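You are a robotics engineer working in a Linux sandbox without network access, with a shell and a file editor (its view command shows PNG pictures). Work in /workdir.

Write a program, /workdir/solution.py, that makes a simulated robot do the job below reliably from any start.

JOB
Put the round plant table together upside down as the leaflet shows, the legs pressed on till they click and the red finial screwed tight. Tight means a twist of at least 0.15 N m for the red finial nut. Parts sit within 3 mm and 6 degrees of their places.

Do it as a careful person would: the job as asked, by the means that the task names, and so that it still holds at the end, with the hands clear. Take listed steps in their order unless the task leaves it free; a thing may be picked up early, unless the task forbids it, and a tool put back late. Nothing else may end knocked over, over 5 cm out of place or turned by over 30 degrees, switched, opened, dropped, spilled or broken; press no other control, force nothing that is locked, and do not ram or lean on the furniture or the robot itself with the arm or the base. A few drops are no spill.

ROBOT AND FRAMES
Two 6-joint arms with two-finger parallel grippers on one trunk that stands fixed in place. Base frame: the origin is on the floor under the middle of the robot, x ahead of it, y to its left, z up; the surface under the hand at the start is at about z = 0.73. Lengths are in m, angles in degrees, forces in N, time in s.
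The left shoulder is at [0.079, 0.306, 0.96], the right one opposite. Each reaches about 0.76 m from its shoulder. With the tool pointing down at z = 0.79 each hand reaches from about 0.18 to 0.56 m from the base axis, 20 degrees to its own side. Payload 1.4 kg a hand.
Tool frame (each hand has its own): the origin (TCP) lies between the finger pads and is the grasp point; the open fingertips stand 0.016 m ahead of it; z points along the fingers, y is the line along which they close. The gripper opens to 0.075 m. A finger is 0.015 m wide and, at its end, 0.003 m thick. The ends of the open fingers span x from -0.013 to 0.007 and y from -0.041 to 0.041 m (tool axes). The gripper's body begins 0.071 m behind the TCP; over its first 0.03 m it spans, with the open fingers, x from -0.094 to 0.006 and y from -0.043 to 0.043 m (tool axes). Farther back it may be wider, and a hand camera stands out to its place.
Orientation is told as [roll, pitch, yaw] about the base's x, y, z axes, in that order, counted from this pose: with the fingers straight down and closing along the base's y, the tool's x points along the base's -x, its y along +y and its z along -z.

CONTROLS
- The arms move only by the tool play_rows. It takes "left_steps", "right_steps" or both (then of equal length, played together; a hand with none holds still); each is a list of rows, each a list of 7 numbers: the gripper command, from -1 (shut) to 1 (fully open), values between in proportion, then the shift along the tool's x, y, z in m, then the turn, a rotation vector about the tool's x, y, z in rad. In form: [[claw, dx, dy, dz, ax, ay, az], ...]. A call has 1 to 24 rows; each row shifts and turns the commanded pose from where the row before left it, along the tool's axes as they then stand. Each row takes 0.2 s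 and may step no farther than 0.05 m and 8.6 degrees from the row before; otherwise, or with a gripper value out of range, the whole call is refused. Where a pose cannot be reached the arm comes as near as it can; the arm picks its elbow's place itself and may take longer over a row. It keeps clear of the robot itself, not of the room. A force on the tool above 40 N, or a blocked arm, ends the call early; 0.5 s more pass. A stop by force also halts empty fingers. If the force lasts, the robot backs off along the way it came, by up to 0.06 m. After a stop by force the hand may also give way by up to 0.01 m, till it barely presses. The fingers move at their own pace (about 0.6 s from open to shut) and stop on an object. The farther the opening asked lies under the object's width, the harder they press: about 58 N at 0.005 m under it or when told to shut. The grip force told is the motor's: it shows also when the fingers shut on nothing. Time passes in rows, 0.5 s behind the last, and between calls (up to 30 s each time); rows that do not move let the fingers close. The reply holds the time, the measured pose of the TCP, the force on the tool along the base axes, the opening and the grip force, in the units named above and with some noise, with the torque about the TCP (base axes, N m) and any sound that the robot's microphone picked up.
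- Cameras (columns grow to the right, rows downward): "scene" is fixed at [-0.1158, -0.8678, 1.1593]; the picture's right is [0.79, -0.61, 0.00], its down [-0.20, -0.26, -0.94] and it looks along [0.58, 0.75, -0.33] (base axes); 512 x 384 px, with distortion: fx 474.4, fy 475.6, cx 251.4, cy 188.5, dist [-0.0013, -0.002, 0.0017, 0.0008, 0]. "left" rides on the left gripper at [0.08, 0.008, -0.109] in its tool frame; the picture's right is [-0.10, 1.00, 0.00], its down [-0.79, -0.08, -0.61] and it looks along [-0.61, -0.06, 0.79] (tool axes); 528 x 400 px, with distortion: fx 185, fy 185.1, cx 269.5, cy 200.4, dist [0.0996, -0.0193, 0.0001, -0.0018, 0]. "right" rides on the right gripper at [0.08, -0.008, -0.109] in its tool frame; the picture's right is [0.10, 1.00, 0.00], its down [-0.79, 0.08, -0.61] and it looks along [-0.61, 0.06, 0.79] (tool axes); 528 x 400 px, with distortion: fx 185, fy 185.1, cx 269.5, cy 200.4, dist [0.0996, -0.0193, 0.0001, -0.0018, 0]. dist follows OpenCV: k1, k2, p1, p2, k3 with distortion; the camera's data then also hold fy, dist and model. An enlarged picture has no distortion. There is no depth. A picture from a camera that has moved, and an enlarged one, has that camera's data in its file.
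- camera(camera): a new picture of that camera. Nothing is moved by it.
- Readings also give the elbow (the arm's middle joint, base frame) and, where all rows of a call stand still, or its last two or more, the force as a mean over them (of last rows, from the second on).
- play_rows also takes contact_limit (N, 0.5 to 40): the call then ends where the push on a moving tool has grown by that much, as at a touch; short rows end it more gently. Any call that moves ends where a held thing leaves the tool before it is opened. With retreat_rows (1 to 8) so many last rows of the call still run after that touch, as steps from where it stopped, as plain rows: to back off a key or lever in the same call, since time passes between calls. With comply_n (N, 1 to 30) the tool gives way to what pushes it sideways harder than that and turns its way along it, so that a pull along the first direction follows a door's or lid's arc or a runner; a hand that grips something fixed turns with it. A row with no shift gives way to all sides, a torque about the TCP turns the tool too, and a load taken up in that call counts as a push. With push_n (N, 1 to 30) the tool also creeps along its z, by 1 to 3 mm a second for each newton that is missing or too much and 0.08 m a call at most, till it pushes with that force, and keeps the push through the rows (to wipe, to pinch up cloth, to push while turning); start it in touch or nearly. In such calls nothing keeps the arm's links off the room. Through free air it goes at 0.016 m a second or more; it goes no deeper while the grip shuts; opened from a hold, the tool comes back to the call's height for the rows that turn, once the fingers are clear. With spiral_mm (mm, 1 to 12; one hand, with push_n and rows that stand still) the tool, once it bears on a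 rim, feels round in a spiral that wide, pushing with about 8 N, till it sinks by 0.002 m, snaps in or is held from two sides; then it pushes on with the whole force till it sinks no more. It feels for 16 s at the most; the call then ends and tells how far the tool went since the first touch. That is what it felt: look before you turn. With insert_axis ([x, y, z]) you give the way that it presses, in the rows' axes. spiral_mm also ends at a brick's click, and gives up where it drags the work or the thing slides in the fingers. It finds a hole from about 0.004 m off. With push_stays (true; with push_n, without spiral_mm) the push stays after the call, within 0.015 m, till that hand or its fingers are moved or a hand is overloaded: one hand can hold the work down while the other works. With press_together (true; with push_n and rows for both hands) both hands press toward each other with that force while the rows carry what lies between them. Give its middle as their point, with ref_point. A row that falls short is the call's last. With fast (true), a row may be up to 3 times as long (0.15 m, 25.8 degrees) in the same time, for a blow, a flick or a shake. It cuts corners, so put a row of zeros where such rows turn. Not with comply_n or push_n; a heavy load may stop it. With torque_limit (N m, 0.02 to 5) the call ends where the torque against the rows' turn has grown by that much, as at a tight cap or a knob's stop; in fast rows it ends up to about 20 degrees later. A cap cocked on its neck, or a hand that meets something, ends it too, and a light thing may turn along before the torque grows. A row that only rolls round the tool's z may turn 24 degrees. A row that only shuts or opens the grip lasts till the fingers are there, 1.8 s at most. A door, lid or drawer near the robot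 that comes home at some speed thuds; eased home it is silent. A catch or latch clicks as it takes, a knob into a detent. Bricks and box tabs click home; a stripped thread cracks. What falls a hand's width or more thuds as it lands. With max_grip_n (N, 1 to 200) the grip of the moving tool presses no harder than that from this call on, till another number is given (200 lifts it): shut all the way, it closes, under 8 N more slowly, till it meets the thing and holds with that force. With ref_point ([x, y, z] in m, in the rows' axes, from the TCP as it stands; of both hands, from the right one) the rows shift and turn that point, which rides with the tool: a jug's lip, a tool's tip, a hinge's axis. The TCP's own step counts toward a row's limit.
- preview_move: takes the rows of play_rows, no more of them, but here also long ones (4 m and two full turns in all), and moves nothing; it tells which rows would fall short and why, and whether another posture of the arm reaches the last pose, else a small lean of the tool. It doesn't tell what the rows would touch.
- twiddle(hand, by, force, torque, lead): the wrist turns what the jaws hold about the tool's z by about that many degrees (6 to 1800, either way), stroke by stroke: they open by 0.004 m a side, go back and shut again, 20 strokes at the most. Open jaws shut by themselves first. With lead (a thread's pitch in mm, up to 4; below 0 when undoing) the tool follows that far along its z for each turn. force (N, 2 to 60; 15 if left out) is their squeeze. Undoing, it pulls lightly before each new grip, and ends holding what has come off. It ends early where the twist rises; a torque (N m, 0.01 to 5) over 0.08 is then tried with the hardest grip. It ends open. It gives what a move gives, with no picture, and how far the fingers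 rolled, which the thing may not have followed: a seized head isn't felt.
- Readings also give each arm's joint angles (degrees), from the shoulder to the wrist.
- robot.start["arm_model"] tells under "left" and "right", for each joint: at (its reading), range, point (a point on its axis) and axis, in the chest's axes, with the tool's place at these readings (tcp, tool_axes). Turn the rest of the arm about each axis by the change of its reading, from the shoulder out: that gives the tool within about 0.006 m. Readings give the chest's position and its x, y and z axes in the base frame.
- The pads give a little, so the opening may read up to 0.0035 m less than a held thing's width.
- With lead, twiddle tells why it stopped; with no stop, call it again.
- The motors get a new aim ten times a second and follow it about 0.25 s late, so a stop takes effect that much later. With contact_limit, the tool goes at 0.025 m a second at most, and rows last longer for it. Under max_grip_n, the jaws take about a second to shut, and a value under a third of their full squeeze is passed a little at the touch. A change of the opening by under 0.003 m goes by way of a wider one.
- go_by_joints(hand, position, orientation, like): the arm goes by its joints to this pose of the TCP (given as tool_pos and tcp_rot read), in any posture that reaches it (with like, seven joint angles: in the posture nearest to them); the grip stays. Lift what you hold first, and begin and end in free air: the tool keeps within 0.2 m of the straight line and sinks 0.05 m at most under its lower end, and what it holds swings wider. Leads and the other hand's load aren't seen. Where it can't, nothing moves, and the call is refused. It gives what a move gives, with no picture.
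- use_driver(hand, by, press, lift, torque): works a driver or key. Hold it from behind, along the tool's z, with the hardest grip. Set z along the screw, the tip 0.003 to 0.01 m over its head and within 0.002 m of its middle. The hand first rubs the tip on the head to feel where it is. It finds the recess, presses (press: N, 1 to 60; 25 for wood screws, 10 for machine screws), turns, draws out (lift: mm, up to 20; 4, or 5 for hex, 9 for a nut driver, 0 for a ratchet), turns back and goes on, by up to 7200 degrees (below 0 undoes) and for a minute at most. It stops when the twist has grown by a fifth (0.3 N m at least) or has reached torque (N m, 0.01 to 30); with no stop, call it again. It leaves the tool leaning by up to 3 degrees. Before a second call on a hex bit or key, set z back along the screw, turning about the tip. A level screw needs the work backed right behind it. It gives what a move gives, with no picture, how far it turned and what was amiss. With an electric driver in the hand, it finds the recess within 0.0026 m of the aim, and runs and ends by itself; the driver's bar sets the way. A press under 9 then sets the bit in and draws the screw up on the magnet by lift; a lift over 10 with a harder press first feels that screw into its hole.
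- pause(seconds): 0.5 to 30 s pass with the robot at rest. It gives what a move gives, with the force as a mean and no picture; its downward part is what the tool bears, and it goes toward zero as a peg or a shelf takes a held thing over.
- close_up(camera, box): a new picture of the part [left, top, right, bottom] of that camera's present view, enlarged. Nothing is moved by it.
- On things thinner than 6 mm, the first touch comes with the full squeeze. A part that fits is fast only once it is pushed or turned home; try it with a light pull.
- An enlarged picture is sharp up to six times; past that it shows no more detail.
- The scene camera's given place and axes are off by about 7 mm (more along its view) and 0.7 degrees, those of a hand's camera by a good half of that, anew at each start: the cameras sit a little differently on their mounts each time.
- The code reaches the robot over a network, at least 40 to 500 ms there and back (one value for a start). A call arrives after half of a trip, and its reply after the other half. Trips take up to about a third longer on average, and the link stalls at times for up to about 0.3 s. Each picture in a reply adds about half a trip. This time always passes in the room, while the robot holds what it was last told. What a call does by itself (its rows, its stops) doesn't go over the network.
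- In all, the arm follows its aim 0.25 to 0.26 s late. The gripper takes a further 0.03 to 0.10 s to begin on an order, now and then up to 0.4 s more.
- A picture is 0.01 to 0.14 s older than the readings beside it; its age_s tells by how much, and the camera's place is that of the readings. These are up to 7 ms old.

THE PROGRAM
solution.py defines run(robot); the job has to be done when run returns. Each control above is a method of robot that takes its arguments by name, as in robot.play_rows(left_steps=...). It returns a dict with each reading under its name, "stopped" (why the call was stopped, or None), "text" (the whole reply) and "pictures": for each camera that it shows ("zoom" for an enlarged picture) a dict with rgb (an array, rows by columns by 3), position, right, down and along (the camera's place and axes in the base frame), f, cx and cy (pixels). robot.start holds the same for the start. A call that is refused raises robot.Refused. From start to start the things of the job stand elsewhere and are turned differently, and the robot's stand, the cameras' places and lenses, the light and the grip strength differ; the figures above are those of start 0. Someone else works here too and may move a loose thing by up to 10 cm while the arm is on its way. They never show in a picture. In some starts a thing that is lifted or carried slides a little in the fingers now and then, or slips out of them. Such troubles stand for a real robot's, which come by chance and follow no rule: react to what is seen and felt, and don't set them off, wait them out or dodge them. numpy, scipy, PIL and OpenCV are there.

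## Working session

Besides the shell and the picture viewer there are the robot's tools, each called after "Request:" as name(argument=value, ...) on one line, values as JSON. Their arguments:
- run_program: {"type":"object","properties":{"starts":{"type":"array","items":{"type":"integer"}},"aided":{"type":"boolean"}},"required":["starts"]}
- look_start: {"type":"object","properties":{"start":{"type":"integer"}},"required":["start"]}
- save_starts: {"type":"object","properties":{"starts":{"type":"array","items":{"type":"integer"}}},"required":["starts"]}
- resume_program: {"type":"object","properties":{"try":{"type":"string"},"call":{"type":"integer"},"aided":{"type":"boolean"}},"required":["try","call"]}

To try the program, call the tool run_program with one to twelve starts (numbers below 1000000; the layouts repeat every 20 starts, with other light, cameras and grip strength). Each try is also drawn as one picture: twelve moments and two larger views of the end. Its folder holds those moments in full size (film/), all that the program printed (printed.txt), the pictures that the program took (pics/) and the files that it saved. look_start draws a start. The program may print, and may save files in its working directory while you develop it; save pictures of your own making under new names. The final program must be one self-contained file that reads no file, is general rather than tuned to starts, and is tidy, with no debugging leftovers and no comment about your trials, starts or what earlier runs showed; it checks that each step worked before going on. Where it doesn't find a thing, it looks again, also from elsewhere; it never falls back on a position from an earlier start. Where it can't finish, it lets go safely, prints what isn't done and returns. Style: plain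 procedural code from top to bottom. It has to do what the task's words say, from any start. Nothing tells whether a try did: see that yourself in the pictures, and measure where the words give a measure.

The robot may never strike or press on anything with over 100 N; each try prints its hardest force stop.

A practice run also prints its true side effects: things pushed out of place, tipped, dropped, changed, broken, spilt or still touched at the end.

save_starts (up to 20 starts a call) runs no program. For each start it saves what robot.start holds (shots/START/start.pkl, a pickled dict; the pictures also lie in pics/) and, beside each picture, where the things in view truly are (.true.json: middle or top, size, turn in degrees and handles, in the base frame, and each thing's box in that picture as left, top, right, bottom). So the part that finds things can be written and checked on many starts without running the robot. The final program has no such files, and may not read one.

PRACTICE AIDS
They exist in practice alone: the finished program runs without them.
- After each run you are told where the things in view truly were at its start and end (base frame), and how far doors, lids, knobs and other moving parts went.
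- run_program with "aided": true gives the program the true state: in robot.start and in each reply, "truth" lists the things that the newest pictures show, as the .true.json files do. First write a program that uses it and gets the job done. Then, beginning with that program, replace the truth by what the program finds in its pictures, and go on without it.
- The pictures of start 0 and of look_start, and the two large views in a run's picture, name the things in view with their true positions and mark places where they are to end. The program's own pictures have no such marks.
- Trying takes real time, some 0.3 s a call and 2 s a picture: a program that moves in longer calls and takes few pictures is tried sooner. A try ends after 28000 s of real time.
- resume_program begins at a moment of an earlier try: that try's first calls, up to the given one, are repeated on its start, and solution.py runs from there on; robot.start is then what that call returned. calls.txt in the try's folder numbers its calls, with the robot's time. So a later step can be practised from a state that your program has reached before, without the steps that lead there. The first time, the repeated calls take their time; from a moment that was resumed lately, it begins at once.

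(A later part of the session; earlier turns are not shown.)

```bash
cd /workdir && cat src/e_look.py src/f_find.py
```

```text
# -------------------------------------------------------------------------------------- finding the board and hands

def place_view(world, view):
    """Sets a view's camera where it truly is, and notes the hands that may hide things in it."""
    arm = world['arms'].get(view['camera'])
    if arm:
        T = hand_pose(arm)
        own = hand_bodies(T, arm['opening']) + ([dict(arm['held'], T=T @ arm['grip'])] if arm['held'] else [])
        view.update(T=T @ arm['mount'], hands=own + arm_bodies(other_arm(world, arm)))
    else:
        view.update(T=world['scene'], hands=[body for arm in world['arms'].values() for body in arm_bodies(arm)])
    return view


def look(world, camera, points=None):
    """A new picture; with points, enlarged to just show them."""
    whole = place_view(world, dict(world['lenses'][camera]))
    if points is None:
        picture = world['robot'].camera(camera=camera)['pictures'][camera]
    else:
        pixels = project(whole, points).clip(0, whole['size'])
        least = max(1 / 6, resolution(whole, points).mean() / 3)
        half = whole['size'] * np.clip((np.ptp(pixels, axis=0) + 16) / whole['size'], least, 1).max() / 2
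        middle = np.clip((pixels.min(0) + pixels.max(0)) / 2, half, whole['size'] - half)
        frame = [int(round(edge)) for edge in (*(middle - half), *(middle + half))]
        picture = world['robot'].close_up(camera=camera, box=frame)['pictures']['zoom']
    return place_view(world, dict(make_view(picture), camera=camera))


def search_steps(reach):
    """Ever shorter reaches (px) for a fit whose first guess may be off by this much."""
    reaches = [float(np.clip(reach, 4, 70))]
    while reaches[-1] > 3:
        reaches.append(max(3.0, reaches[-1] / 2.3))
    return reaches


def landmarks(world):
    return [world['board'], world['top']] + [part for part in resting_parts(world) if part.get('place')]


def fit_camera(world, views, T, information, reach, start=None):
    """Where the frame T, on which the views' camera rides, truly is, judged by the board and what is built on it."""
    known = landmarks(world)
    fit = fit_pose(views, known, without(scenery(world), *known), T, information, search_steps(reach), start)
    return dict(fit, T=nudged(T @ inverse(fit['T']) @ T, np.zeros(6)))


def locate_hand(world, arm, views):
    """Corrects the arm's calibration by pictures of its camera, and the pictures' poses with it."""
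    T, rates, random = hand_pose(arm), error_rates(arm), np.random.default_rng(0)
    doubt = rates @ arm['doubt'] @ rates.T
    sway = np.sqrt(np.diag(doubt)[3:].max() + np.diag(doubt)[:3].max() / 0.2 ** 2)
    for widening in (1, 1.5, 1.5, 2, 2, 2, 2, 2, 3, 3) if sway > 1.2 * DEG else (1, 3):
        start = nudged(T, random.multivariate_normal(np.zeros(6), doubt * (widening - 1) * 2))
        reach = 3 * sway * np.sqrt(widening) * max(view['f'][0] for view in views)
        fit = fit_camera(world, views, T, np.linalg.inv(doubt) / widening ** 2, reach, start)
        note('locate', arm['name'], twist_between(T, fit['T']), fit['share'], fit['count'], sway / DEG)  # DEV
        if fit['share'] > np.interp(sway / DEG, (0.6, 1.5), (0.58, 0.74)) and fit['count'] > 40:
            arm['doubt'][30:, 30:] += (widening ** 2 - 1) * np.diag(ERROR_SPREAD[5] ** 2)
            learn_errors(arm, rates, fit['T'], fit['won'])
            for view in views:
                place_view(world, view)
            return True
    return False


def fit_mount(arm, view):
    """Learns from a picture of the open fingers how the camera sits on the hand."""
    T = view['T'] @ inverse(arm['mount'])
    roots = project(view, apply(T, [0.0065, 0, -0.042]))
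    fit = fit_pose([dict(view, size=np.minimum(view['size'], [np.inf, roots[1]]), hands=[])],
                   hand_bodies(T, FULL_OPENING)[:2], [], T, spread(4 * MM, 0.4 * DEG), search_steps(0.09 * view['f'][0]))
    note('mount', arm['name'], twist_between(np.eye(4), inverse(T) @ fit['T']), fit['share'])  # DEV
    if fit['share'] > 0.7:
        arm['mount'] = inverse(fit['T']) @ view['T']
    return fit['share'] > 0.7


def find_board(world, view):
    """Finds the felt board with the round top on it in a view, and returns the camera's pose in the board's frame."""
    cell = 0.01
    xs, ys = np.meshgrid(np.arange(-0.3, 1.2, cell), np.arange(-1.2, 1.2, cell), indexing='ij')
    pixels = project(view, np.stack([xs, ys, np.full_like(xs, BENCH_Z + BOARD_HEIGHT)], -1))
    colours = sample(view, pixels)
    coolness = ((colours @ [-1, 0.5, 0.5] / (colours.sum(-1) + 30)).clip(-0.08, 0.01) + 0.035) * in_frame(view, pixels)
    offsets = np.stack(np.meshgrid(*[np.arange(-48, 49) * cell] * 2, [0], indexing='ij'), -1)[:, :, 0]
    guesses = []
    for yaw in np.arange(-90, 90, 3) * DEG:
        beyond = (np.abs(offsets @ turn(yaw * Z))[..., :2] - [0.15, 0.4]).max(-1)
        felt = (beyond < 0) & (length(offsets) > 0.12)
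        wood = ~felt & (beyond < 0.05)
        match = cv2.filter2D(coolness, -1, felt / felt.sum() - wood / wood.sum(), borderType=cv2.BORDER_CONSTANT)
        guesses.append((match.max(), xs.flat[match.argmax()], ys.flat[match.argmax()], yaw))
    fits = []
    for (_, x, y, yaw), flip in itertools.product(sorted(guesses)[-3:], (0, np.pi)):
        set_board(world, pose((x, y, BENCH_Z), turn((yaw + flip) * Z)))
        fit = fit_camera(world, [view], view['T'], spread(0.03, 2 * DEG), 0.03 * view['f'][0])
        fits.append(dict(fit, T=inverse(world['board']['T']) @ fit['T']))
    best = max(fits, key=lambda fit: fit['share'])
    return best['T'] if best['share'] > 0.55 and best['count'] > 60 else None


def set_board(world, T):
    world['board'], world['top'] = make_body('board', T), make_body('top', shifted(T, BOARD_HEIGHT * Z))


def level_pose(T, height):
    return pose((*T[:2, 3], height), turn(np.arctan2(T[1, 0], T[0, 0]) * Z))


def make_world(robot):
    start = robot.start
    lenses = {name: dict(make_view(picture), camera=name) for name, picture in start['pictures'].items()}
    return dict(robot=robot, arms={name: make_arm(start, name) for name in HANDS}, lenses=lenses, parts=[], heard='',
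                gains={name: np.ones(3) for name in lenses}, views=[], random=np.random.default_rng(0),
                scene=lenses['scene']['T'], fixtures=[dict(solids=STAND, T=np.eye(4), berth=8 * MM)])


def get_bearings(world):
    """Finds the board and the true poses of the three cameras."""
    camera = find_board(world, place_view(world, dict(world['lenses']['scene'])))
    board = level_pose(world['scene'] @ inverse(camera), BENCH_Z)
    set_board(world, board)
    offsets = []
    for arm in world['arms'].values():
        fit_mount(arm, place_view(world, dict(world['lenses'][arm['name']])))
        if hasattr(world['robot'], 'camera'):  # DEV
            fit_mount(arm, look(world, arm['name'], apply(hand_pose(arm), [(0.007, -0.06, -0.04), (0.007, 0.06, -0.04), (0.01, 0, 0.02)])))
        kept = dict(errors=arm['errors'].copy(), doubt=arm['doubt'].copy())
        if locate_hand(world, arm, [place_view(world, dict(world['lenses'][arm['name']]))]):
            offsets.append(twist_between(hand_pose(arm), arm['read'])[:3] * [1, 1, 0])
        arm.update(kept)
    set_board(world, shifted(board, np.mean(offsets or [0], 0)))
    world['scene'] = world['board']['T'] @ camera
    views = [place_view(world, dict(lens)) for lens in world['lenses'].values()]
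    views = [view for view in views if view['camera'] == 'scene' or locate_hand(world, world['arms'][view['camera']], [view])]
    for view in views:
        balance_colours(world, view)
    find_leaflet(world, views)
    world['views'] = views


# -------------------------------------------------------------------------------------------- finding the loose parts

# Each material's colours lie on a line from its darkest to its brightest shade. An end of it is given as the logs of
# brightness, of red over green and of green over blue, with the felt counted as grey; the last number is the scatter.
TONES = dict(bench=((4.2, 0.225, 0.235), (5.5, 0.145, 0.155), 0.018), felt=((3.8, 0.03, 0.02), (5.3, 0, 0), 0.025),
             hand=((2.6, 0.125, 0.07), (5.6, 0.06, 0), 0.03), pine=((3.8, 0.3, 0.46), (5.4, 0.185, 0.225), 0.027),
             beech=((4.3, 0.31, 0.31), (5.4, 0.2, 0.17), 0.02), cherry=((4.0, 0.52, 0.46), (5.3, 0.34, 0.23), 0.038),
             walnut=((3.0, 0.45, 0.36), (4.85, 0.175, 0.05), 0.037), red=((3.1, 0.98, 0.39), (4.9, 0.66, 0.14), 0.07))

AREA = np.array([(-0.25, -0.54), (0.39, 0.58)])
LOOSE = spread((6 * MM, 6 * MM, 3 * MM), (7 * DEG, 7 * DEG, 10 * DEG))
STANDING = spread((6 * MM, 6 * MM, 1 * MM), (DEG, DEG, 10 * DEG))


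def balance_colours(world, view):
    """Learns a camera's brightness and colour cast from the felt."""
    grid = itertools.product(np.linspace(-0.14, 0.14, 12), np.linspace(-0.39, 0.39, 30), [BOARD_HEIGHT])
    points = apply(world['board']['T'], list(grid))
    points = points[in_sight(view, points, scenery(world))]
    if len(points) > 20:
        world['gains'][view['camera']] = 130 / np.median(sample(view, project(view, points)[None])[0], axis=0)


def material_maps(world, view):
    """For each material, a map from -1 to 1 of whether a pixel shows it; 0 where the robot or the leaflet is."""
    if 'maps' not in view:
        logs = np.log(cv2.GaussianBlur(view['rgb'], (0, 0), 0.7) * np.float32(world['gains'][view['camera']]) + 8)
        level, likely = logs.mean(-1), {}
        for name, (dark, bright, scatter) in TONES.items():
            nearest = level.clip(dark[0], bright[0])
            a, b = (logs[..., k - 1] - logs[..., k] - dark[k] - (nearest - dark[0]) / (bright[0] - dark[0])
                    * (bright[k] - dark[k]) for k in (1, 2))
            variance = scatter ** 2 + 1.5 * np.exp(-2 * level)
            squares = ((a + b) ** 2 / 6 + (a - b) ** 2) / variance + ((level - nearest) / 0.1) ** 2
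            likely[name] = (1 + squares / 8) ** -5 / variance
        pixels = np.stack(np.meshgrid(*[np.arange(1.5, size, 4) for size in view['size']]), -1)
        eye, rays = view['T'][:3, 3], pixel_rays(view, pixels)
        clear = cast(view['hands'] + world['fixtures'], eye, rays.reshape(-1, 3))[3].reshape(pixels.shape[:2]) < 0
        lands = eye + rays * ((eye[2] - BENCH_Z - 0.02) / np.maximum(-rays[..., 2:], 0.01))
        beyond = np.any(np.abs(apply(inverse(world['board']['T']), lands)[..., :2] - AREA.mean(0)) > np.ptp(AREA, axis=0) / 2, -1)
        clear, beyond = (cv2.resize(np.float32(mask), level.shape[::-1]) for mask in (clear, beyond))
        view['maps'] = {name: (2 * likely[name] / (sum(likely.values()) + 0.3) - 1) * clear
                        for name in set(MATERIALS.values())}
        # The floor has the colour of walnut: patches that lie mostly beyond the work area tell nothing.
        _, patches = cv2.connectedComponents(np.uint8(view['maps']['walnut'] > 0))
        floor = np.bincount(patches.ravel(), beyond.ravel()) > 0.5 * np.bincount(patches.ravel())
        view['maps']['walnut'][floor[patches] & (patches > 0)] = 0
    return view['maps']


def unexplained(world, view, material, bodies):
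    """A view's map of a material, blank where these bodies account for it or may hide it."""
    shown = material_maps(world, view)[material].copy()
    for body in bodies:
        alike = MATERIALS.get(body['kind'], 'beech') == material
        if alike or body is not world['top']:
            outline = cv2.convexHull(project(view, points_of(body)).clip(-999, 1999).round().astype(np.int32))
            covered = cv2.dilate(cv2.fillConvexPoly(np.zeros(shown.shape, np.uint8), outline, 1), np.ones((3, 3)))
            shown[(covered > 0) & ((shown < 0) | alike)] = 0
    return shown


def read_map(view, shown, pixels):
    columns, rows = np.moveaxis(pixels.round().clip(0, view['size'] - 1).astype(int), -1, 0)
    return shown[rows, columns] * in_frame(view, pixels)


def ground_under(world, points):
    """The points, set down on the bench, the board or the table's top."""
    local = apply(inverse(world['board']['T']), points)[..., :2]
    heights = BENCH_Z + BOARD_HEIGHT * np.all(np.abs(local) < (0.15, 0.4), -1) + 16 * MM * (length(local) < 0.115)
    return points * [1, 1, 0] + heights[..., None] * Z


def bench_grid(world, spacing):
    """Points on the board and on the bench round it."""
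    grid = np.meshgrid(np.arange(*AREA[:, 0], spacing), np.arange(*AREA[:, 1], spacing), [0])
    return ground_under(world, apply(world['board']['T'], np.stack(grid, -1).reshape(-1, 3)))


def shown_area(view, T, kind):
    """About how large a part looks from a camera, in square metres, for one pose or many."""
    size = np.ptp(POINTS[kind], axis=0)
    way = unit(np.einsum('...ji,...j->...i', T[..., :3, :3], T[..., :3, 3] - view['T'][:3, 3]))
    if kind in ROUND:
        way = np.stack([length(way[..., :2]), 0 * way[..., 1], 0.8 * way[..., 2]], -1)
    return np.abs(way) @ (size.prod() / size)


def colour_gain(views, maps, kind, poses, count=40):
    """For each pose of a part, how much of its colour it would explain in the views, less where it is not shown."""
    few = POINTS[kind][np.random.default_rng(0).permutation(len(POINTS[kind]))[:count]]
    points = spread_out(poses, MIDDLES[kind] + (0.75 if kind in ('nut', 'foot') else 0.92) * (few - MIDDLES[kind]))
    return sum(np.maximum(read_map(view, shown, project(view, points)).mean(1), -0.5) * shown_area(view, poses, kind)
               * np.minimum(resolution(view, poses[:, :3, 3]), 1.0) for view, shown in zip(views, maps))


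def propose_poses(world, views, maps, kind, up):
    """Poses in which a part, resting with this axis up, would cover its own colour in the views."""
    flat, grid = resting_pose(kind, up, 0), bench_grid(world, 5 * MM)
    count = 1 if kind in ROUND and up[2] else int(length(apply(flat, POINTS[kind])[:, :2]).max() / 0.0025)
    yaws = np.arange(count * (2 if kind == 'leg' and not up[2] else 1)) * np.pi / count
    if MATERIALS[kind] == 'cherry' or kind == 'rail' and not up[0]:
        grid = np.vstack([grid, grid + 7 * MM * Z])
    middles = grid + apply(flat, MIDDLES[kind])
    shown = [read_map(view, cv2.dilate(shown, np.ones((3, 3))), project(view, middles)) for view, shown in zip(views, maps)]
    spots = grid[np.sum(shown, 0) > 0.3]
    poses = np.tile(np.array([pose(rotation=turn(yaw * Z)) @ flat for yaw in yaws]), (len(spots), 1, 1))
    poses[:, :3, 3] += np.repeat(spots, len(yaws), 0)
    for probes, kept in ((8, 5000), (40, 1200)):
        gain = colour_gain(views, maps, kind, poses, probes)
        poses = poses[np.argsort(-gain)[:min(kept, np.sum(gain > 0))]]
    return poses


def hole_support(views, part, others):
    """Above zero where the holes that should show in this pose do look dark, below zero where they don't."""
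    total, angles = 0.0, np.linspace(0, 2 * np.pi, 12, endpoint=False)
    for view, solid in itertools.product(views, part['solids']):
        if solid['paint'] == PAINT['hole']:
            rings = apply(part['T'], solid['middle'] + ring(solid['radii'][1] * np.array([[0.55], [1.5]]), 0.0, angles))
            pixels, eye = project(view, rings), view['T'][:3, 3]
            _, _, paint, owner = cast([part] + others + view['hands'], eye, unit(rings[0] - eye))
            if np.all((paint == PAINT['hole']) & (owner == 0) & in_frame(view, pixels)):
                inside, around = np.median(sample(view, pixels).mean(-1), axis=1) + 5
                width = length(pixels[1] - pixels[1].mean(0)).min()
                total += np.clip((np.log(around / inside) - 0.13) / 0.1, -1, 1) * np.clip((width - 1.5) / 3, 0, 1)
    return total


def judge(world, views, part, others):
    """Marks a fitted part: how much of it is in sight, whether its colour fills it, and ends at its outline."""
    material, middle = MATERIALS[part['kind']], middle_of(part)
    inner, filled, spilt = middle + 0.85 * (points_of(part) - middle), [[0]], [[0]]
    for view in views:
        filled.append(read_map(view, material_maps(world, view)[material], project(view, inner[in_sight(view, inner, others)])))
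        edges = visible_edges(view, [part], others + view['hands'], 4)
        shown = unexplained(world, view, material, [body for body in others if body.get('kind') in POINTS])
        own = np.isin(edges['paint'], [solid['paint'] for solid in part['solids']]) @ [1, -1]
        beside = edges['pixels'] + own[:, None] * edges['normals'] * (2 + 2 * resolution(view, middle))
        spilt.append(read_map(view, shown, beside[own != 0]) > 0.3)
    part.update(seen=max(map(len, filled)) / len(inner), colour=np.concatenate(filled).mean(),
                spill=np.concatenate(spilt).mean(), holes=hole_support(views, part, others))
    part['merit'] = part['share'] + 0.3 * part['colour'] - part['spill'] + 0.15 * part['holes']
    part['good'] = part['share'] - part['spill'] > 0.55 and part['count'] > 6 and part['colour'] > 0 and part['seen'] > 0.5
    return part


def fit_part(world, views, part, information, reach, others):
    """A copy of the part with its pose fitted to the views, from within reach (m) of where it is thought to be."""
    centre = pose(MIDDLES[part['kind']])
    views = [view for view in views if in_frame(view, project(view, points_of(part))).any()]
    steps = search_steps(reach * max([resolution(view, middle_of(part)) for view in views], default=0))
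    fit = fit_pose(views, [part], others, part['T'] @ centre, information, steps[:1] + steps)
    return judge(world, views, make_body(part['kind'], fit['T'] @ inverse(centre), share=fit['share'], count=fit['count'],
                                         information=information + fit['won']), others)


def freedom(part):
    """How well the pose of a resting part is known from a rough guess: a tall one cannot lean."""
    return STANDING if np.ptp(points_of(part)[:, 2]) > 0.08 else LOOSE


def missing_kinds(world):
    return [kind for kind, count in KIT.items() if sum(part['kind'] == kind for part in world['parts']) < count]


def find_parts(world, views):
    """Adds those missing parts that the views show, the plainest first."""
    for material in sorted({MATERIALS[kind] for kind in missing_kinds(world)}):
        maps = [unexplained(world, view, material, resting_parts(world) + [world['top']]) for view in views]
        groups = [dict(kind=kind, poses=propose_poses(world, views, maps, kind, up))
                  for kind in missing_kinds(world) if MATERIALS[kind] == material
                  for up in UPS[kind][:dict(rail=3, nut=1, foot=1).get(kind, 2)]]
        for _ in range(20):
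            for group in groups:
                group['gain'] = colour_gain(views, maps, group['kind'], group['poses'])
                group['middles'] = spread_out(group['poses'], MIDDLES[group['kind']][None])[:, 0]
            groups = [group for group in groups if group['kind'] in missing_kinds(world)
                      and np.any(group['gain'] > 0.07 * np.sort(np.ptp(POINTS[group['kind']], axis=0))[1:].prod())]
            if not groups:
                break
            first = max(groups, key=lambda group: group['gain'].max())
            spot, fits = first['middles'][first['gain'].argmax()], []
            for group in groups:
                gain = group['gain'] * (length(group['middles'] - spot) < 0.02) / first['gain'].max()
                if gain.max() > 0.7:
                    guess = make_body(group['kind'], group['poses'][gain.argmax()])
                    fits.append(fit_part(world, views, guess, freedom(guess), 0.01, scenery(world)))
                    group['poses'] = group['poses'][length(group['middles'] - spot) > 0.012]
            best = max(fits, key=lambda fit: fit['good'] + fit['merit'])
            note('find', best['kind'], best['T'], *[best[k] for k in ('good', 'share', 'count', 'colour', 'spill', 'seen', 'holes')])  # DEV
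            if best['good']:
                world['parts'].append(best)
                maps = [unexplained(world, view, material, resting_parts(world) + [world['top']]) for view in views]


def find_leaflet(world, views):
    """Notes the leaflet on its easel behind the board as an obstacle; unseen, it is taken to stand at the board."""
    fits = []
    for y, x in itertools.product((0, -0.06, 0.06, -0.13, 0.13), (0.22, 0.18, 0.27)):
        T = world['board']['T'] @ pose((x, y, 0))
        fits.append(fit_pose(views, [dict(solids=LEAFLET, T=T)], scenery(world), T,
                             spread((0.03, 0.03, 0.001), (0.002, 0.002, 6 * DEG)), [24, 12, 6, 3]))
        if fits[-1]['share'] > 0.75:
            break
    best = max(fits, key=lambda fit: fit['share'])
    note('leaflet', inverse(world['board']['T']) @ best['T'], best['share'], len(fits))  # DEV
    T = best['T'] if best['share'] > 0.4 else world['board']['T'] @ pose(0.19 * X)
    world['fixtures'].append(dict(solids=EASEL, T=T, berth=2 * MM))


def sight_quality(eyes, points):
    """From 0 to 1, how well a hand's camera tells what lies at the points: near and from above is best."""
    rays = points - eyes
    return np.clip(0.3 / length(rays), 0, 1) ** 2 * np.clip(0.3 - unit(rays)[..., 2], 0, 1)


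def vantage(world, arm, points, worth):
    """The posture in which the arm's camera sees the points best, and its worth: worth(qualities) rates a view."""
    postures = world['random'].uniform((-90, -35, -50, 65, -45, -90), (90, 65, 55, 135, 45, 90), (3000, 6)) * DEG
    postures[:, 3] -= postures[:, 1] + postures[:, 2]
    postures = postures[room_in_joints(postures) > 3 * DEG]
    postures = postures[hand_pose(arm, postures)[:, 2, 3] > BENCH_Z + (0.2 if 'leg' in missing_kinds(world) else 0.1)]
    cameras = hand_pose(arm, postures) @ arm['mount']
    right, down, along = np.moveaxis(spread_out(inverse(cameras), points), -1, 0)
    framed = (np.abs(right) < along) & (down > -0.8 * along) & (down < np.clip(np.abs(right) - 0.4 * along, -0.2 * along, 0.2 * along))
    qualities = framed * (along > 0.1) * sight_quality(cameras[:, None, :3, 3], points)
    ease = 1 - 0.25 * length((postures - arm['angles']) * LEVERS)
    best = np.argsort(-worth(qualities) * ease)[:150]
    best = best[clearance(arm, postures[best], carried_points(arm), obstacles(world, arm)) > 0.02][:12]
    for k in best:
        rays = points - cameras[k, :3, 3]
        qualities[k] *= cast(without(obstacles(world, arm), *world['unknown']), cameras[k, :3, 3], unit(rays))[0] > length(rays) - 0.03
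    return max(((worth(qualities[k]) * ease[k], postures[k]) for k in best), key=lambda pair: pair[0], default=(0, None))
```

```bash
cd /workdir && cat src/y_dev.py e5.py dev.py t12.py tab.py
```

```text
# DEVBLOCK
import pickle, time, traceback
NOTES = []
CLOCK = [0.0, 0]
ECHO = [False]
def fmt(a):
    if isinstance(a, np.ndarray):
        if a.shape == (6,): return '[%.1f %.1f %.1f|%.2f %.2f %.2f]' % (*(a[:3] / MM), *(a[3:] / DEG))
        if a.shape == (3,): return '(%.1f %.1f %.1f)' % tuple(a / MM)
        if a.shape == (4, 4): return '<%.1f %.1f %.1f yaw %.1f tilt %.1f>' % (*(a[:3, 3] / MM), np.arctan2(a[1, 0], a[0, 0]) / DEG, np.arccos(np.clip(a[2, 2], -1, 1)) / DEG)
        return np.array2string(a, precision=3, suppress_small=True)
    if isinstance(a, (float, np.floating)): return '%.3g' % a
    if isinstance(a, (list, tuple)): return '[' + ' '.join(fmt(b) for b in a) + ']'
    return str(a)
def note(*a):
    line = '%d %.0fs ' % (CLOCK[1], CLOCK[0]) + ' '.join(fmt(b) for b in a)
    NOTES.append(line)
    if ECHO[0]: print(line)
class Recorder:
    def __init__(self, robot):
        self.robot, self.start, self.Refused, self.log = robot, robot.start, robot.Refused, []
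    def __getattr__(self, name):
        def call(**k):
            t = time.time()
            try:
                r = getattr(self.robot, name)(**k)
            except self.Refused as e:
                self.log.append((name, k, str(e), 0)); note('REFUSED', name, e); raise
            self.log.append((name, k, r, time.time() - t))
            CLOCK[0] = r.get('clock', CLOCK[0]); CLOCK[1] = len(self.log)
            extra = [l for l in r['text'].split('\n') if not l.startswith(('clock', 'left_', 'right_', 'chest', 'taken', 'left joints', 'right joints')) and 'times; it has' not in l]
            if extra or r['stopped']: note('TEXT', name, r['stopped'], extra)
            return r
        return call
def dev_run(job, robot):
    rec = Recorder(robot); t = time.time(); c = time.process_time()
    try:
        job(rec)
    except Exception:
        print(traceback.format_exc()[-900:])
    print('calls', len(rec.log), 'pics', sum(n in ('camera', 'close_up') for n, *_ in rec.log), 'real %.0f cpu %.0f' % (time.time() - t, time.process_time() - c))
    open('notes.txt', 'w').write('\n'.join(NOTES) + '\n')
    slim = lambda r: r if isinstance(r, str) else dict(r, pictures={c: {k: v for k, v in p.items() if k != 'rgb'} for c, p in r['pictures'].items()})
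    pickle.dump((rec.start, [(n, k, slim(r), t) for n, k, r, t in rec.log]), open('log.pkl', 'wb'))


def job(robot):
    world = make_world(robot)
    get_bearings(world)
    world['unknown'] = [dict(solids=[box('hand', (-200, 300), (-480, 480), (0, 166))], T=world['board']['T'])]
    cells = bench_grid(world, 0.035) + 0.015 * Z
    cells = cells[distances(world['fixtures'], cells + 0.04 * Z) > 0]
    weights = np.where(distances([world['board']], cells + 0.045 * Z) < 0.059, 1.0, 0.3)
    local = np.abs(apply(inverse(world['board']['T']), cells))[:, :2]
    weights = np.where(np.all(local < (0.21, 0.46), 1), 1.0, 0.25)
    known = np.zeros(len(cells))
    def mark(view):
        np.maximum(known, in_sight(view, cells, scenery(world)) * sight_quality(view['T'][:3, 3], cells), out=known)
    for view in world['views']:
        if view['camera'] != 'scene': mark(view)
    for arm in world['arms'].values():
        reset_aim(world, arm)
    out = []
    for k in range(5):
        (worth, goal), arm = max(((vantage(world, arm, cells, lambda q: np.maximum(q - known, 0) @ weights), arm) for arm in world['arms'].values()), key=lambda p: p[0][0])
        travel(world, arm, goal, 0.02)
        view = look(world, arm['name'])
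        ok = locate_hand(world, arm, [view])
        out.append('%s %d %s' % (arm['name'], worth, ok))
        if ok:
            world['views'].append(view); mark(view)
    print(out, (known @ weights) / weights.sum())
    pickle.dump(dict(world, robot=None, lenses={k: dict(v, rgb=None) for k, v in world['lenses'].items()}, views=[dict(v, rgb=v['rgb'].astype(np.uint8)) for v in world['views']]), open('world.pkl', 'wb'))

def run(robot):
    dev_run(job, robot)
import glob,pickle,time,sys,json
import os
if os.path.exists("/workdir/v/m.png"): os.remove("/workdir/v/m.png")
exec(compile(''.join(open(f).read() for f in sorted(glob.glob('/workdir/src/[a-y]_*.py'))),'/workdir/build.py','exec'))
open('/workdir/build.py','w').write(''.join(open(f).read() for f in sorted(glob.glob('/workdir/src/[a-y]_*.py'))))
np.set_printoptions(precision=2,suppress=True,linewidth=200)
KIND={'walnut apron rail':'rail','walnut bun foot':'foot','stretcher with the stud':'lower','stretcher with the middle hole':'upper','turned table leg':'leg','red finial nut':'nut','round plant table top':'top'}
def things(r):
    t=r['truth']; return t['things'] if isinstance(t,dict) else t
def true_board(tr):
    t=([t for t in tr if t['name'].endswith('table top')]+[dict(centre=[.405,-.09],yaw=-90)])[0]
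    return pose([*t['centre'][:2],0.73],turn(Z*(t['yaw']+90)*DEG))
def tw(t): return np.r_[t[:3]/MM,t[3:]/DEG]
def overlay(view,bodies,others=[],sc=2,sp=3,gain=1):
    im=cv2.resize(np.clip(view['rgb'][:,:,::-1]*gain,0,255).astype(np.uint8),None,fx=sc,fy=sc,interpolation=cv2.INTER_CUBIC)
    e=visible_edges(view,bodies,others,sp)
    for p,o in zip(e['pixels'],e['outline']):
        p=np.round((p+0.5)*sc-0.5).astype(int); im[p[1],p[0]]=(0,255,0) if o else (255,0,255)
    return im
def save(ims,n=3,name='v/m.png'):
    H=max(i.shape[0] for i in ims); W=max(i.shape[1] for i in ims)
    o=[cv2.copyMakeBorder(i,0,H-i.shape[0],0,W-i.shape[1],0) for i in ims]
    while len(o)%n: o.append(o[0]*0)
    cv2.imwrite('/workdir/'+name,np.vstack([np.hstack(o[i:i+n]) for i in range(0,len(o),n)]))
def tool(r,h):
    a=np.array(r[h+'_tcp_rot'])*DEG
    return pose(r[h+'_tool_pos'],turn(a[2]*Z)@turn(a[1]*Y)@turn(a[0]*X)@np.diag([-1.,1,-1]))
import types
def truths(s):
    out=[]
    for c in ('scene','left','right'):
        for t in json.load(open(f'/workdir/shots/{s}/pics/000_{c}.true.json'))['things']:
            if t['name'] in KIND and not any(o['centre']==t['centre'] for o in out): out.append(t)
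    return out
def start_world(s):
    st=pickle.load(open(f'/workdir/shots/{s}/start.pkl','rb'))
    w=make_world(types.SimpleNamespace(start=st));get_bearings(w);return w
HALF=dict(rail=15,foot=9.8,nut=9,leg=78,lower=9.5,upper=6)
def true_bodies(tr,w=None):
    D=np.eye(4) if w is None else w['board']['T']@inverse(true_board(tr));out=[]
    for t in tr:
        k=KIND.get(t['name'],'top')
        if k=='top': continue
        tilt=t.get('tilt',0);R=turn(t['yaw']*DEG*Z)@turn((tilt if tilt>80 else 0)*DEG*X)
        out.append(make_body(k,D@pose(t['centre'],R)@pose(-HALF[k]*MM*Z),tilt=tilt))
    return out
def mapim(w,v):
    m=material_maps(w,v);im=np.zeros(v['rgb'].shape)
    for n,c in dict(walnut=(0,255,0),red=(0,0,255),cherry=(255,0,255),beech=(255,200,100)).items(): im+=((m[n]+1)/2*(m[n]!=0))[...,None]*c
    im[m['red']==0]=60
    return im.clip(0,255).astype(np.uint8)
def load_world(f):
    w=pickle.load(open(f,'rb'))
    for v in w['views']: v['rgb']=np.float32(v['rgb'])
    return w
def compare(w,s):
    P=true_bodies(truths(s%20),w);out=[];used=[]
    for p in P:
        c=[q for q in w['parts'] if q['kind']==p['kind']]
        q=min(c,key=lambda q:length(middle_of(q)-middle_of(p)),default=None)
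        e=99 if q is None else length(middle_of(q)-middle_of(p))/MM
        if e>15: out.append('MISS %s(%d,%d)'%(p['kind'],*middle_of(p)[:2]*1000));continue
        used.append(q);tl=np.arccos(q['T'][2,2])/DEG
        if e>3 or abs(tl-p['tilt'])>8: out.append('%s(%d,%d) e%.0f T%d/%d'%(p['kind'],*middle_of(p)[:2]*1000,e,tl,p['tilt']))
    return '; '.join(out+['FALSE %s%s'%(q['kind'],fmt(q['T'])) for q in without(w['parts'],*used)])
from dev import *
for s in map(int,sys.argv[1:] or (0,2,3,5,7,12,14,17)):
    w=load_world(f'runs/009_start{s}/world.pkl');t=time.time();NOTES.clear()
    find_parts(w,w['views'])
    print(s,'%.1fs'%(time.time()-t),len(NOTES),compare(w,s))
if len(sys.argv)==2:
    print('\n'.join(NOTES));save([overlay(v,w['parts'],scenery(w)+v['hands'],sc=1) for v in w['views'][:1]+w['views'][3:]])
import json,pickle,sys
import numpy as np
for s in map(int,sys.argv[1:]):
    t=json.load(open(f'shots/{s}/pics/000_scene.true.json'))['things']
    d=pickle.load(open(f'shots/{s}/start.pkl','rb'))
    print('==',s,d['pictures']['scene']['position'])
    names=sorted(set(x['name'] for x in t))
    out=[]
    for n in names:
        short=n.split()[-1]
        out.append(short+': '+' '.join('(%d,%d,%d;%d%s)'%(*[round(c*1000) for c in x['centre']],x.get('yaw',999),',T%d'%x['tilt'] if x.get('tilt') else '') for x in t if x['name']==n and 'centre' in x))
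    o=' | '.join(out)
    o=o.replace('top: (405,-90,755;-90) | ','').replace('leg: (490,265,817;-90) (490,203,817;-90) (490,141,817;-90) (490,79,817;-90) | ','')
    print('  '+o)
    for x in t:
        if 'yaw' not in x: print(x)
```

View /workdir/start0/pics/000_scene.png

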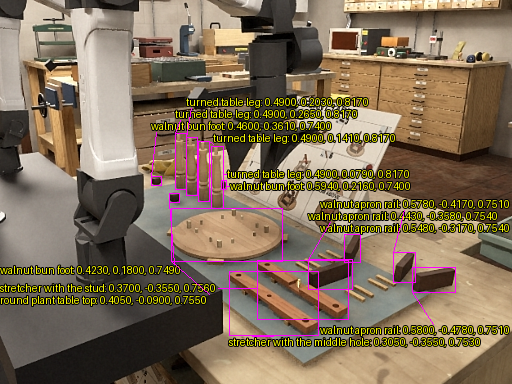

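```bash
cd /workdir && python3 tab.py 0 1 2 3 4 5 6 7 8 9 10 11 12 13 14 15 16 17 18 19
```

```text
== 0 [-0.1158 -0.8678  1.1593]
  nut: (259,264,748;-81) | hole: (305,-355,753;-90) | stud: (370,-355,756;-90) | rail: (580,-478,751;172,T8) (548,-317,754;30) (443,-358,754;175) (578,-417,751;21,T8) | foot: (243,-15,744;17,T28) (460,361,740;6) (423,180,749;14) (594,216,740;19)
== 1 [ 0.0122 -0.9287  1.2067]
  nut: (330,271,748;28) | hole: (574,-276,736;94) | stud: (397,-401,752;-89,T20) | rail: (351,-310,754;-79) (416,-232,754;-179) (212,-330,745;-142) (548,-519,745;53) | foot: (310,120,749;-29) (593,262,740;-18,T180) (199,0,740;145) (241,127,740;-46)
== 2 [ 0.0557 -0.9745  1.0704]
  nut: (566,54,743;-174,T30) | hole: (306,-318,745;-179) | stud: (480,-263,752;-4,T19) | rail: (415,-531,736;-23,T90) (396,-407,754;90) (256,-187,754;95) (452,-354,754;125) | foot: (297,374,740;74) (572,289,740;46) (213,-106,740;38) (569,109,743;-67,T24)
== 3 [-0.0554 -0.914   1.0873]
  nut: (352,368,739;99) | hole: (353,-396,746;-124,T5) | stud: (206,-263,739;88) | rail: (579,-245,745;-90) (529,-516,736;16,T90) (576,-425,736;-93,T90) (363,-247,754;10) | foot: (564,217,744;25,T50) (536,161,749;0) (313,76,749;53) (443,203,749;-171)
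== 4 [ 0.0413 -0.9265  1.1069]
  nut: (233,-24,739;-3) | hole: (309,-341,753;86) | stud: (370,-355,756;-90) | rail: (548,-333,754;-92) (486,-247,754;-163) (220,-239,750;18,T7) (427,-481,754;114) | foot: (346,133,749;8) (582,175,740;161) (498,335,740;97) (258,250,749;147) | cloth: (560,429,746;999)
{'name': 'yellow cloth', 'centre': [0.56, 0.429, 0.746], 'corners': [[0.547, 0.339, 0.738], [0.655, 0.355, 0.746], [0.656, 0.505, 0.732], [0.483, 0.511, 0.739]], 'top_z': 0.789, 'own_corners': [[0.547, 0.525, 0.731], [0.475, 0.428, 0.731], [0.547, 0.339, 0.738], [0.656, 0.505, 0.732]], 'lies_open': 0.3, 'box': [211, 134, 287, 157]}
== 5 [ 0.1743 -0.9577  1.0737]
  nut: (318,92,739;46,T180) | top: (505,-90,755;-90) | hole: (405,-355,753;-90) | stud: (470,-355,756;-90) | leg: (590,265,817;-90) (590,203,817;-90) (590,141,817;-90) (590,79,817;-90) | rail: (316,-319,736;-77,T90) (625,-477,754;47) (682,-332,736;77,T90) (517,-268,754;-108) | foot: (450,151,749;176) (468,353,740;-105,T180) (529,117,749;118) (673,18,740;-103)
== 6 [-0.1226 -0.8599  1.0717]
  nut: (290,283,748;-97) | hole: (305,-355,753;-90) | stud: (370,-355,756;-90) | rail: (477,-279,754;99) (582,-457,751;12,T7) (580,-241,745;103) (482,-387,754;5) | foot: (577,82,740;-112) (543,256,749;15) (404,180,749;0) (203,71,740;-143)
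== 7 [0.1133 1.1598 1.2787]
  nut: (277,620,748;-27) | top: (405,360,755;-90) | hole: (305,95,753;-90) | stud: (370,95,756;-90) | leg: (490,715,817;-90) (490,653,817;-90) (490,591,817;-90) (490,529,817;-90) | rail: (220,208,750;20,T7) (444,-47,753;127,T12) (458,197,754;164) (686,-1,745;126) | foot: (216,482,740;172) (573,531,740;18) (223,388,740;37) (572,364,740;18)
== 8 [ 0.068  -1.7757  1.1866]
  nut: (600,221,739;-141) | hole: (305,-355,753;-90) | stud: (370,-355,756;-90) | rail: (567,-496,752;123,T14) (339,-407,754;90) (574,-367,751;-11,T8) (551,-332,754;-180) | foot: (366,287,749;-121) (361,392,740;60) (259,162,749;-79) (334,73,749;98) | cloth: (560,429,746;999)
{'name': 'yellow cloth', 'centre': [0.56, 0.429, 0.746], 'corners': [[0.547, 0.339, 0.738], [0.655, 0.355, 0.746], [0.656, 0.505, 0.732], [0.483, 0.511, 0.739]], 'top_z': 0.789, 'own_corners': [[0.547, 0.525, 0.731], [0.475, 0.428, 0.731], [0.547, 0.339, 0.738], [0.656, 0.505, 0.732]], 'lies_open': 0.3, 'box': [242, 184, 288, 199]}
== 9 [0.1919 1.515  1.093 ]
  nut: (216,580,739;-140) | top: (405,360,755;-90) | hole: (567,-8,746;-29,T6) | stud: (219,154,739;-90) | leg: (490,715,817;-90) (490,653,817;-90) (490,591,817;-90) (490,529,817;-90) | rail: (458,103,754;137) (546,155,754;-89) (266,95,754;-95) (429,-39,754;-84) | foot: (316,555,749;-14) (578,513,740;-109) (433,617,749;-31) (280,627,749;4)
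== 10 [-0.0082 -1.2777  1.2997]
  nut: (226,0,739;-175) | hole: (305,-355,753;-90) | stud: (370,-355,756;-90) | rail: (424,-305,754;-80) (567,-505,751;-28,T13) (227,-332,750;-38,T8) (603,-375,745;84) | foot: (297,187,749;85) (578,242,740;-5) (579,111,740;-61) (353,283,749;-129)
== 11 [-0.0495 -0.9213  1.2181]
  nut: (584,-40,739;179) | hole: (305,-355,753;-90) | stud: (370,-355,756;-90) | rail: (211,-339,745;-98) (485,-448,754;87) (552,-328,754;175) (573,-466,751;175,T8) | foot: (394,224,749;-53) (475,336,740;177) (580,7,740;-62) (276,247,749;-47)
== 12 [ 0.3627 -0.9211  1.1668]
  nut: (486,365,739;-147) | top: (505,-90,755;-90) | hole: (397,-381,753;85) | stud: (384,-244,748;177) | leg: (590,265,817;-90) (590,203,817;-90) (590,141,817;-90) (590,79,817;-90) | rail: (490,-320,754;-114) (337,-359,745;-85) (721,-381,745;-144) (525,-465,754;0) | foot: (420,227,749;143) (430,324,743;-70,T20) (489,244,749;-139) (673,179,740;-165)
== 13 [ 0.0182 -0.8848  1.2744]
  board: (405,-90,740;-90) | hole: (315,-341,753;-95) | stud: (390,-376,753;-76,T3) | rail: (580,-214,745;81) (588,-427,750;-19,T7) (450,-295,754;-90) (214,-343,750;27,T6) | foot: (548,161,749;-36) (572,107,740;104) (275,131,749;93) (412,-247,749;-180)
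== 14 [-0.0949 -0.9729  1.1025]
  nut: (279,282,748;-139) | hole: (220,-101,736;79) | stud: (348,-337,753;91,T27) | rail: (588,-108,736;-83,T90) (249,-341,753;128,T15) (583,21,736;77,T90) (579,-495,736;-98,T90) | foot: (293,91,749;0) (481,376,740;171) (353,198,749;-91) (377,95,749;-117)
== 15 [ 0.2742 -0.9989  1.1749]
  nut: (567,232,743;-18,T30) | hole: (305,-355,753;-90) | stud: (386,-359,754;-103,T3) | rail: (551,-262,754;85) (576,-380,751;-169,T8) (267,-344,754;-81) (590,-477,736;91,T90) | foot: (422,337,740;-131) (606,180,740;-134) (352,339,740;25) (279,205,749;-103)
== 16 [ 0.0895 -1.0035  1.082 ]
  nut: (202,-235,739;-85) | hole: (305,-355,753;-90) | stud: (376,-410,756;-101) | rail: (472,-372,754;178) (584,-480,745;85) (479,-276,754;94) (578,-378,750;-132,T9) | foot: (312,261,749;60) (443,255,749;100) (304,128,749;7) (263,74,749;133)
== 17 [-0.446   1.8256  1.5099]
  nut: (631,760,748;-174) | top: (406,410,755;-102) | hole: (253,172,753;-102) | stud: (325,184,756;78) | leg: (563,739,817;-102) (550,679,817;-102) (537,618,817;-102) (524,557,817;-102) | rail: (566,109,745;-28) (282,175,754;84) (226,247,754;-83) (453,240,754;166) | foot: (353,586,749;-18) (229,483,740;-92) (300,631,749;-125) (243,365,749;-133)
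== 18 [-0.3132 -1.1016  1.397 ]
  nut: (443,89,748;-161) | hole: (305,-355,753;-90) | stud: (548,-436,748;-77) | rail: (574,-234,750;121,T12) (420,-463,754;90) (431,-346,754;110) (487,-364,754;83) | foot: (315,303,749;-40) (580,99,740;-23) (332,232,749;-105) (582,-69,740;32)
== 19 [ 0.3685 -0.9639  1.0633]
  nut: (202,69,739;-68) | hole: (305,-355,753;-90) | stud: (450,-255,748;-2) | rail: (576,-340,736;-88,T90) (425,-402,754;56) (207,-317,745;-131) (662,-393,745;-179) | foot: (337,238,749;-143) (569,311,740;103) (434,136,749;-87) (360,73,749;22)
```

```bash
cd /workdir && ls runs/009_start0 runs/009_start0/pics && python3 t12.py 0 | tail -25
```

```text
runs/009_start0:
calls.txt
film
film.png
log.pkl
notes.txt
pics
printed.txt
solution.py
world.pkl

runs/009_start0/pics:
000_left.json
000_left.png
000_right.json
000_right.png
000_scene.json
000_scene.png
001_zoom.json
001_zoom.png
002_zoom.json
002_zoom.png
007_left.json
007_left.png
009_left.json
009_left.png
012_left.json
012_left.png
014_left.json
014_left.png
017_left.json
017_left.png
0 7.1s 16 foot(243,-15) e2 T3/28
0 0s find leg <491.4 77.2 739.2 yaw -0.0 tilt 0.1> True 0.837 280 0.447 0.0173 1 0
0 0s find leg <491.5 139.0 739.3 yaw -0.0 tilt 0.0> True 0.85 280 0.416 0.00305 1 0
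0 0s find leg <492.0 201.3 739.3 yaw 0.0 tilt 0.2> True 0.839 211 0.362 0.00837 1 0
0 0s find leg <492.5 263.6 739.7 yaw -0.0 tilt 0.2> True 0.85 177 0.229 0.0579 1 0
0 0s find upper <303.6 -356.0 746.8 yaw 89.6 tilt 1.4> True 0.894 234 0.846 0 1 3.66
0 0s find lower <368.4 -356.4 746.6 yaw 89.6 tilt 0.9> True 0.884 252 0.737 0 1 2.46
0 0s find nut <260.9 264.4 740.1 yaw 0.0 tilt 1.2> True 0.921 13.8 0.978 0 1 0
0 0s find rail <546.6 -318.8 738.0 yaw 28.9 tilt 0.4> True 0.9 61.2 0.794 0.0128 1 0
0 0s find rail <440.9 -359.7 738.1 yaw 174.5 tilt 1.1> True 0.897 48.5 0.533 0 1 0
0 0s find foot <424.9 178.8 738.4 yaw 0.0 tilt 0.3> True 0.919 57.9 0.563 0 1 0
0 0s find rail <578.8 -471.9 729.4 yaw 159.2 tilt 2.0> False 0.664 28.6 0.805 0.268 0.921 0
0 0s find rail <575.6 -479.7 734.7 yaw 171.6 tilt 7.7> True 0.838 46.9 0.886 0.0986 1 0
0 0s find foot <462.3 359.3 729.8 yaw -0.0 tilt 1.1> True 0.92 52.4 0.535 0 1 0
0 0s find rail <573.8 -418.6 735.1 yaw 20.5 tilt 8.4> True 0.917 53.2 0.841 0 1 0
0 0s find foot <243.0 -16.0 732.6 yaw -0.1 tilt 3.0> True 0.839 30.2 0.711 0 1 0
0 0s find foot <595.8 213.4 729.9 yaw 0.0 tilt 0.7> True 0.92 34.1 0.37 0 1 0
```

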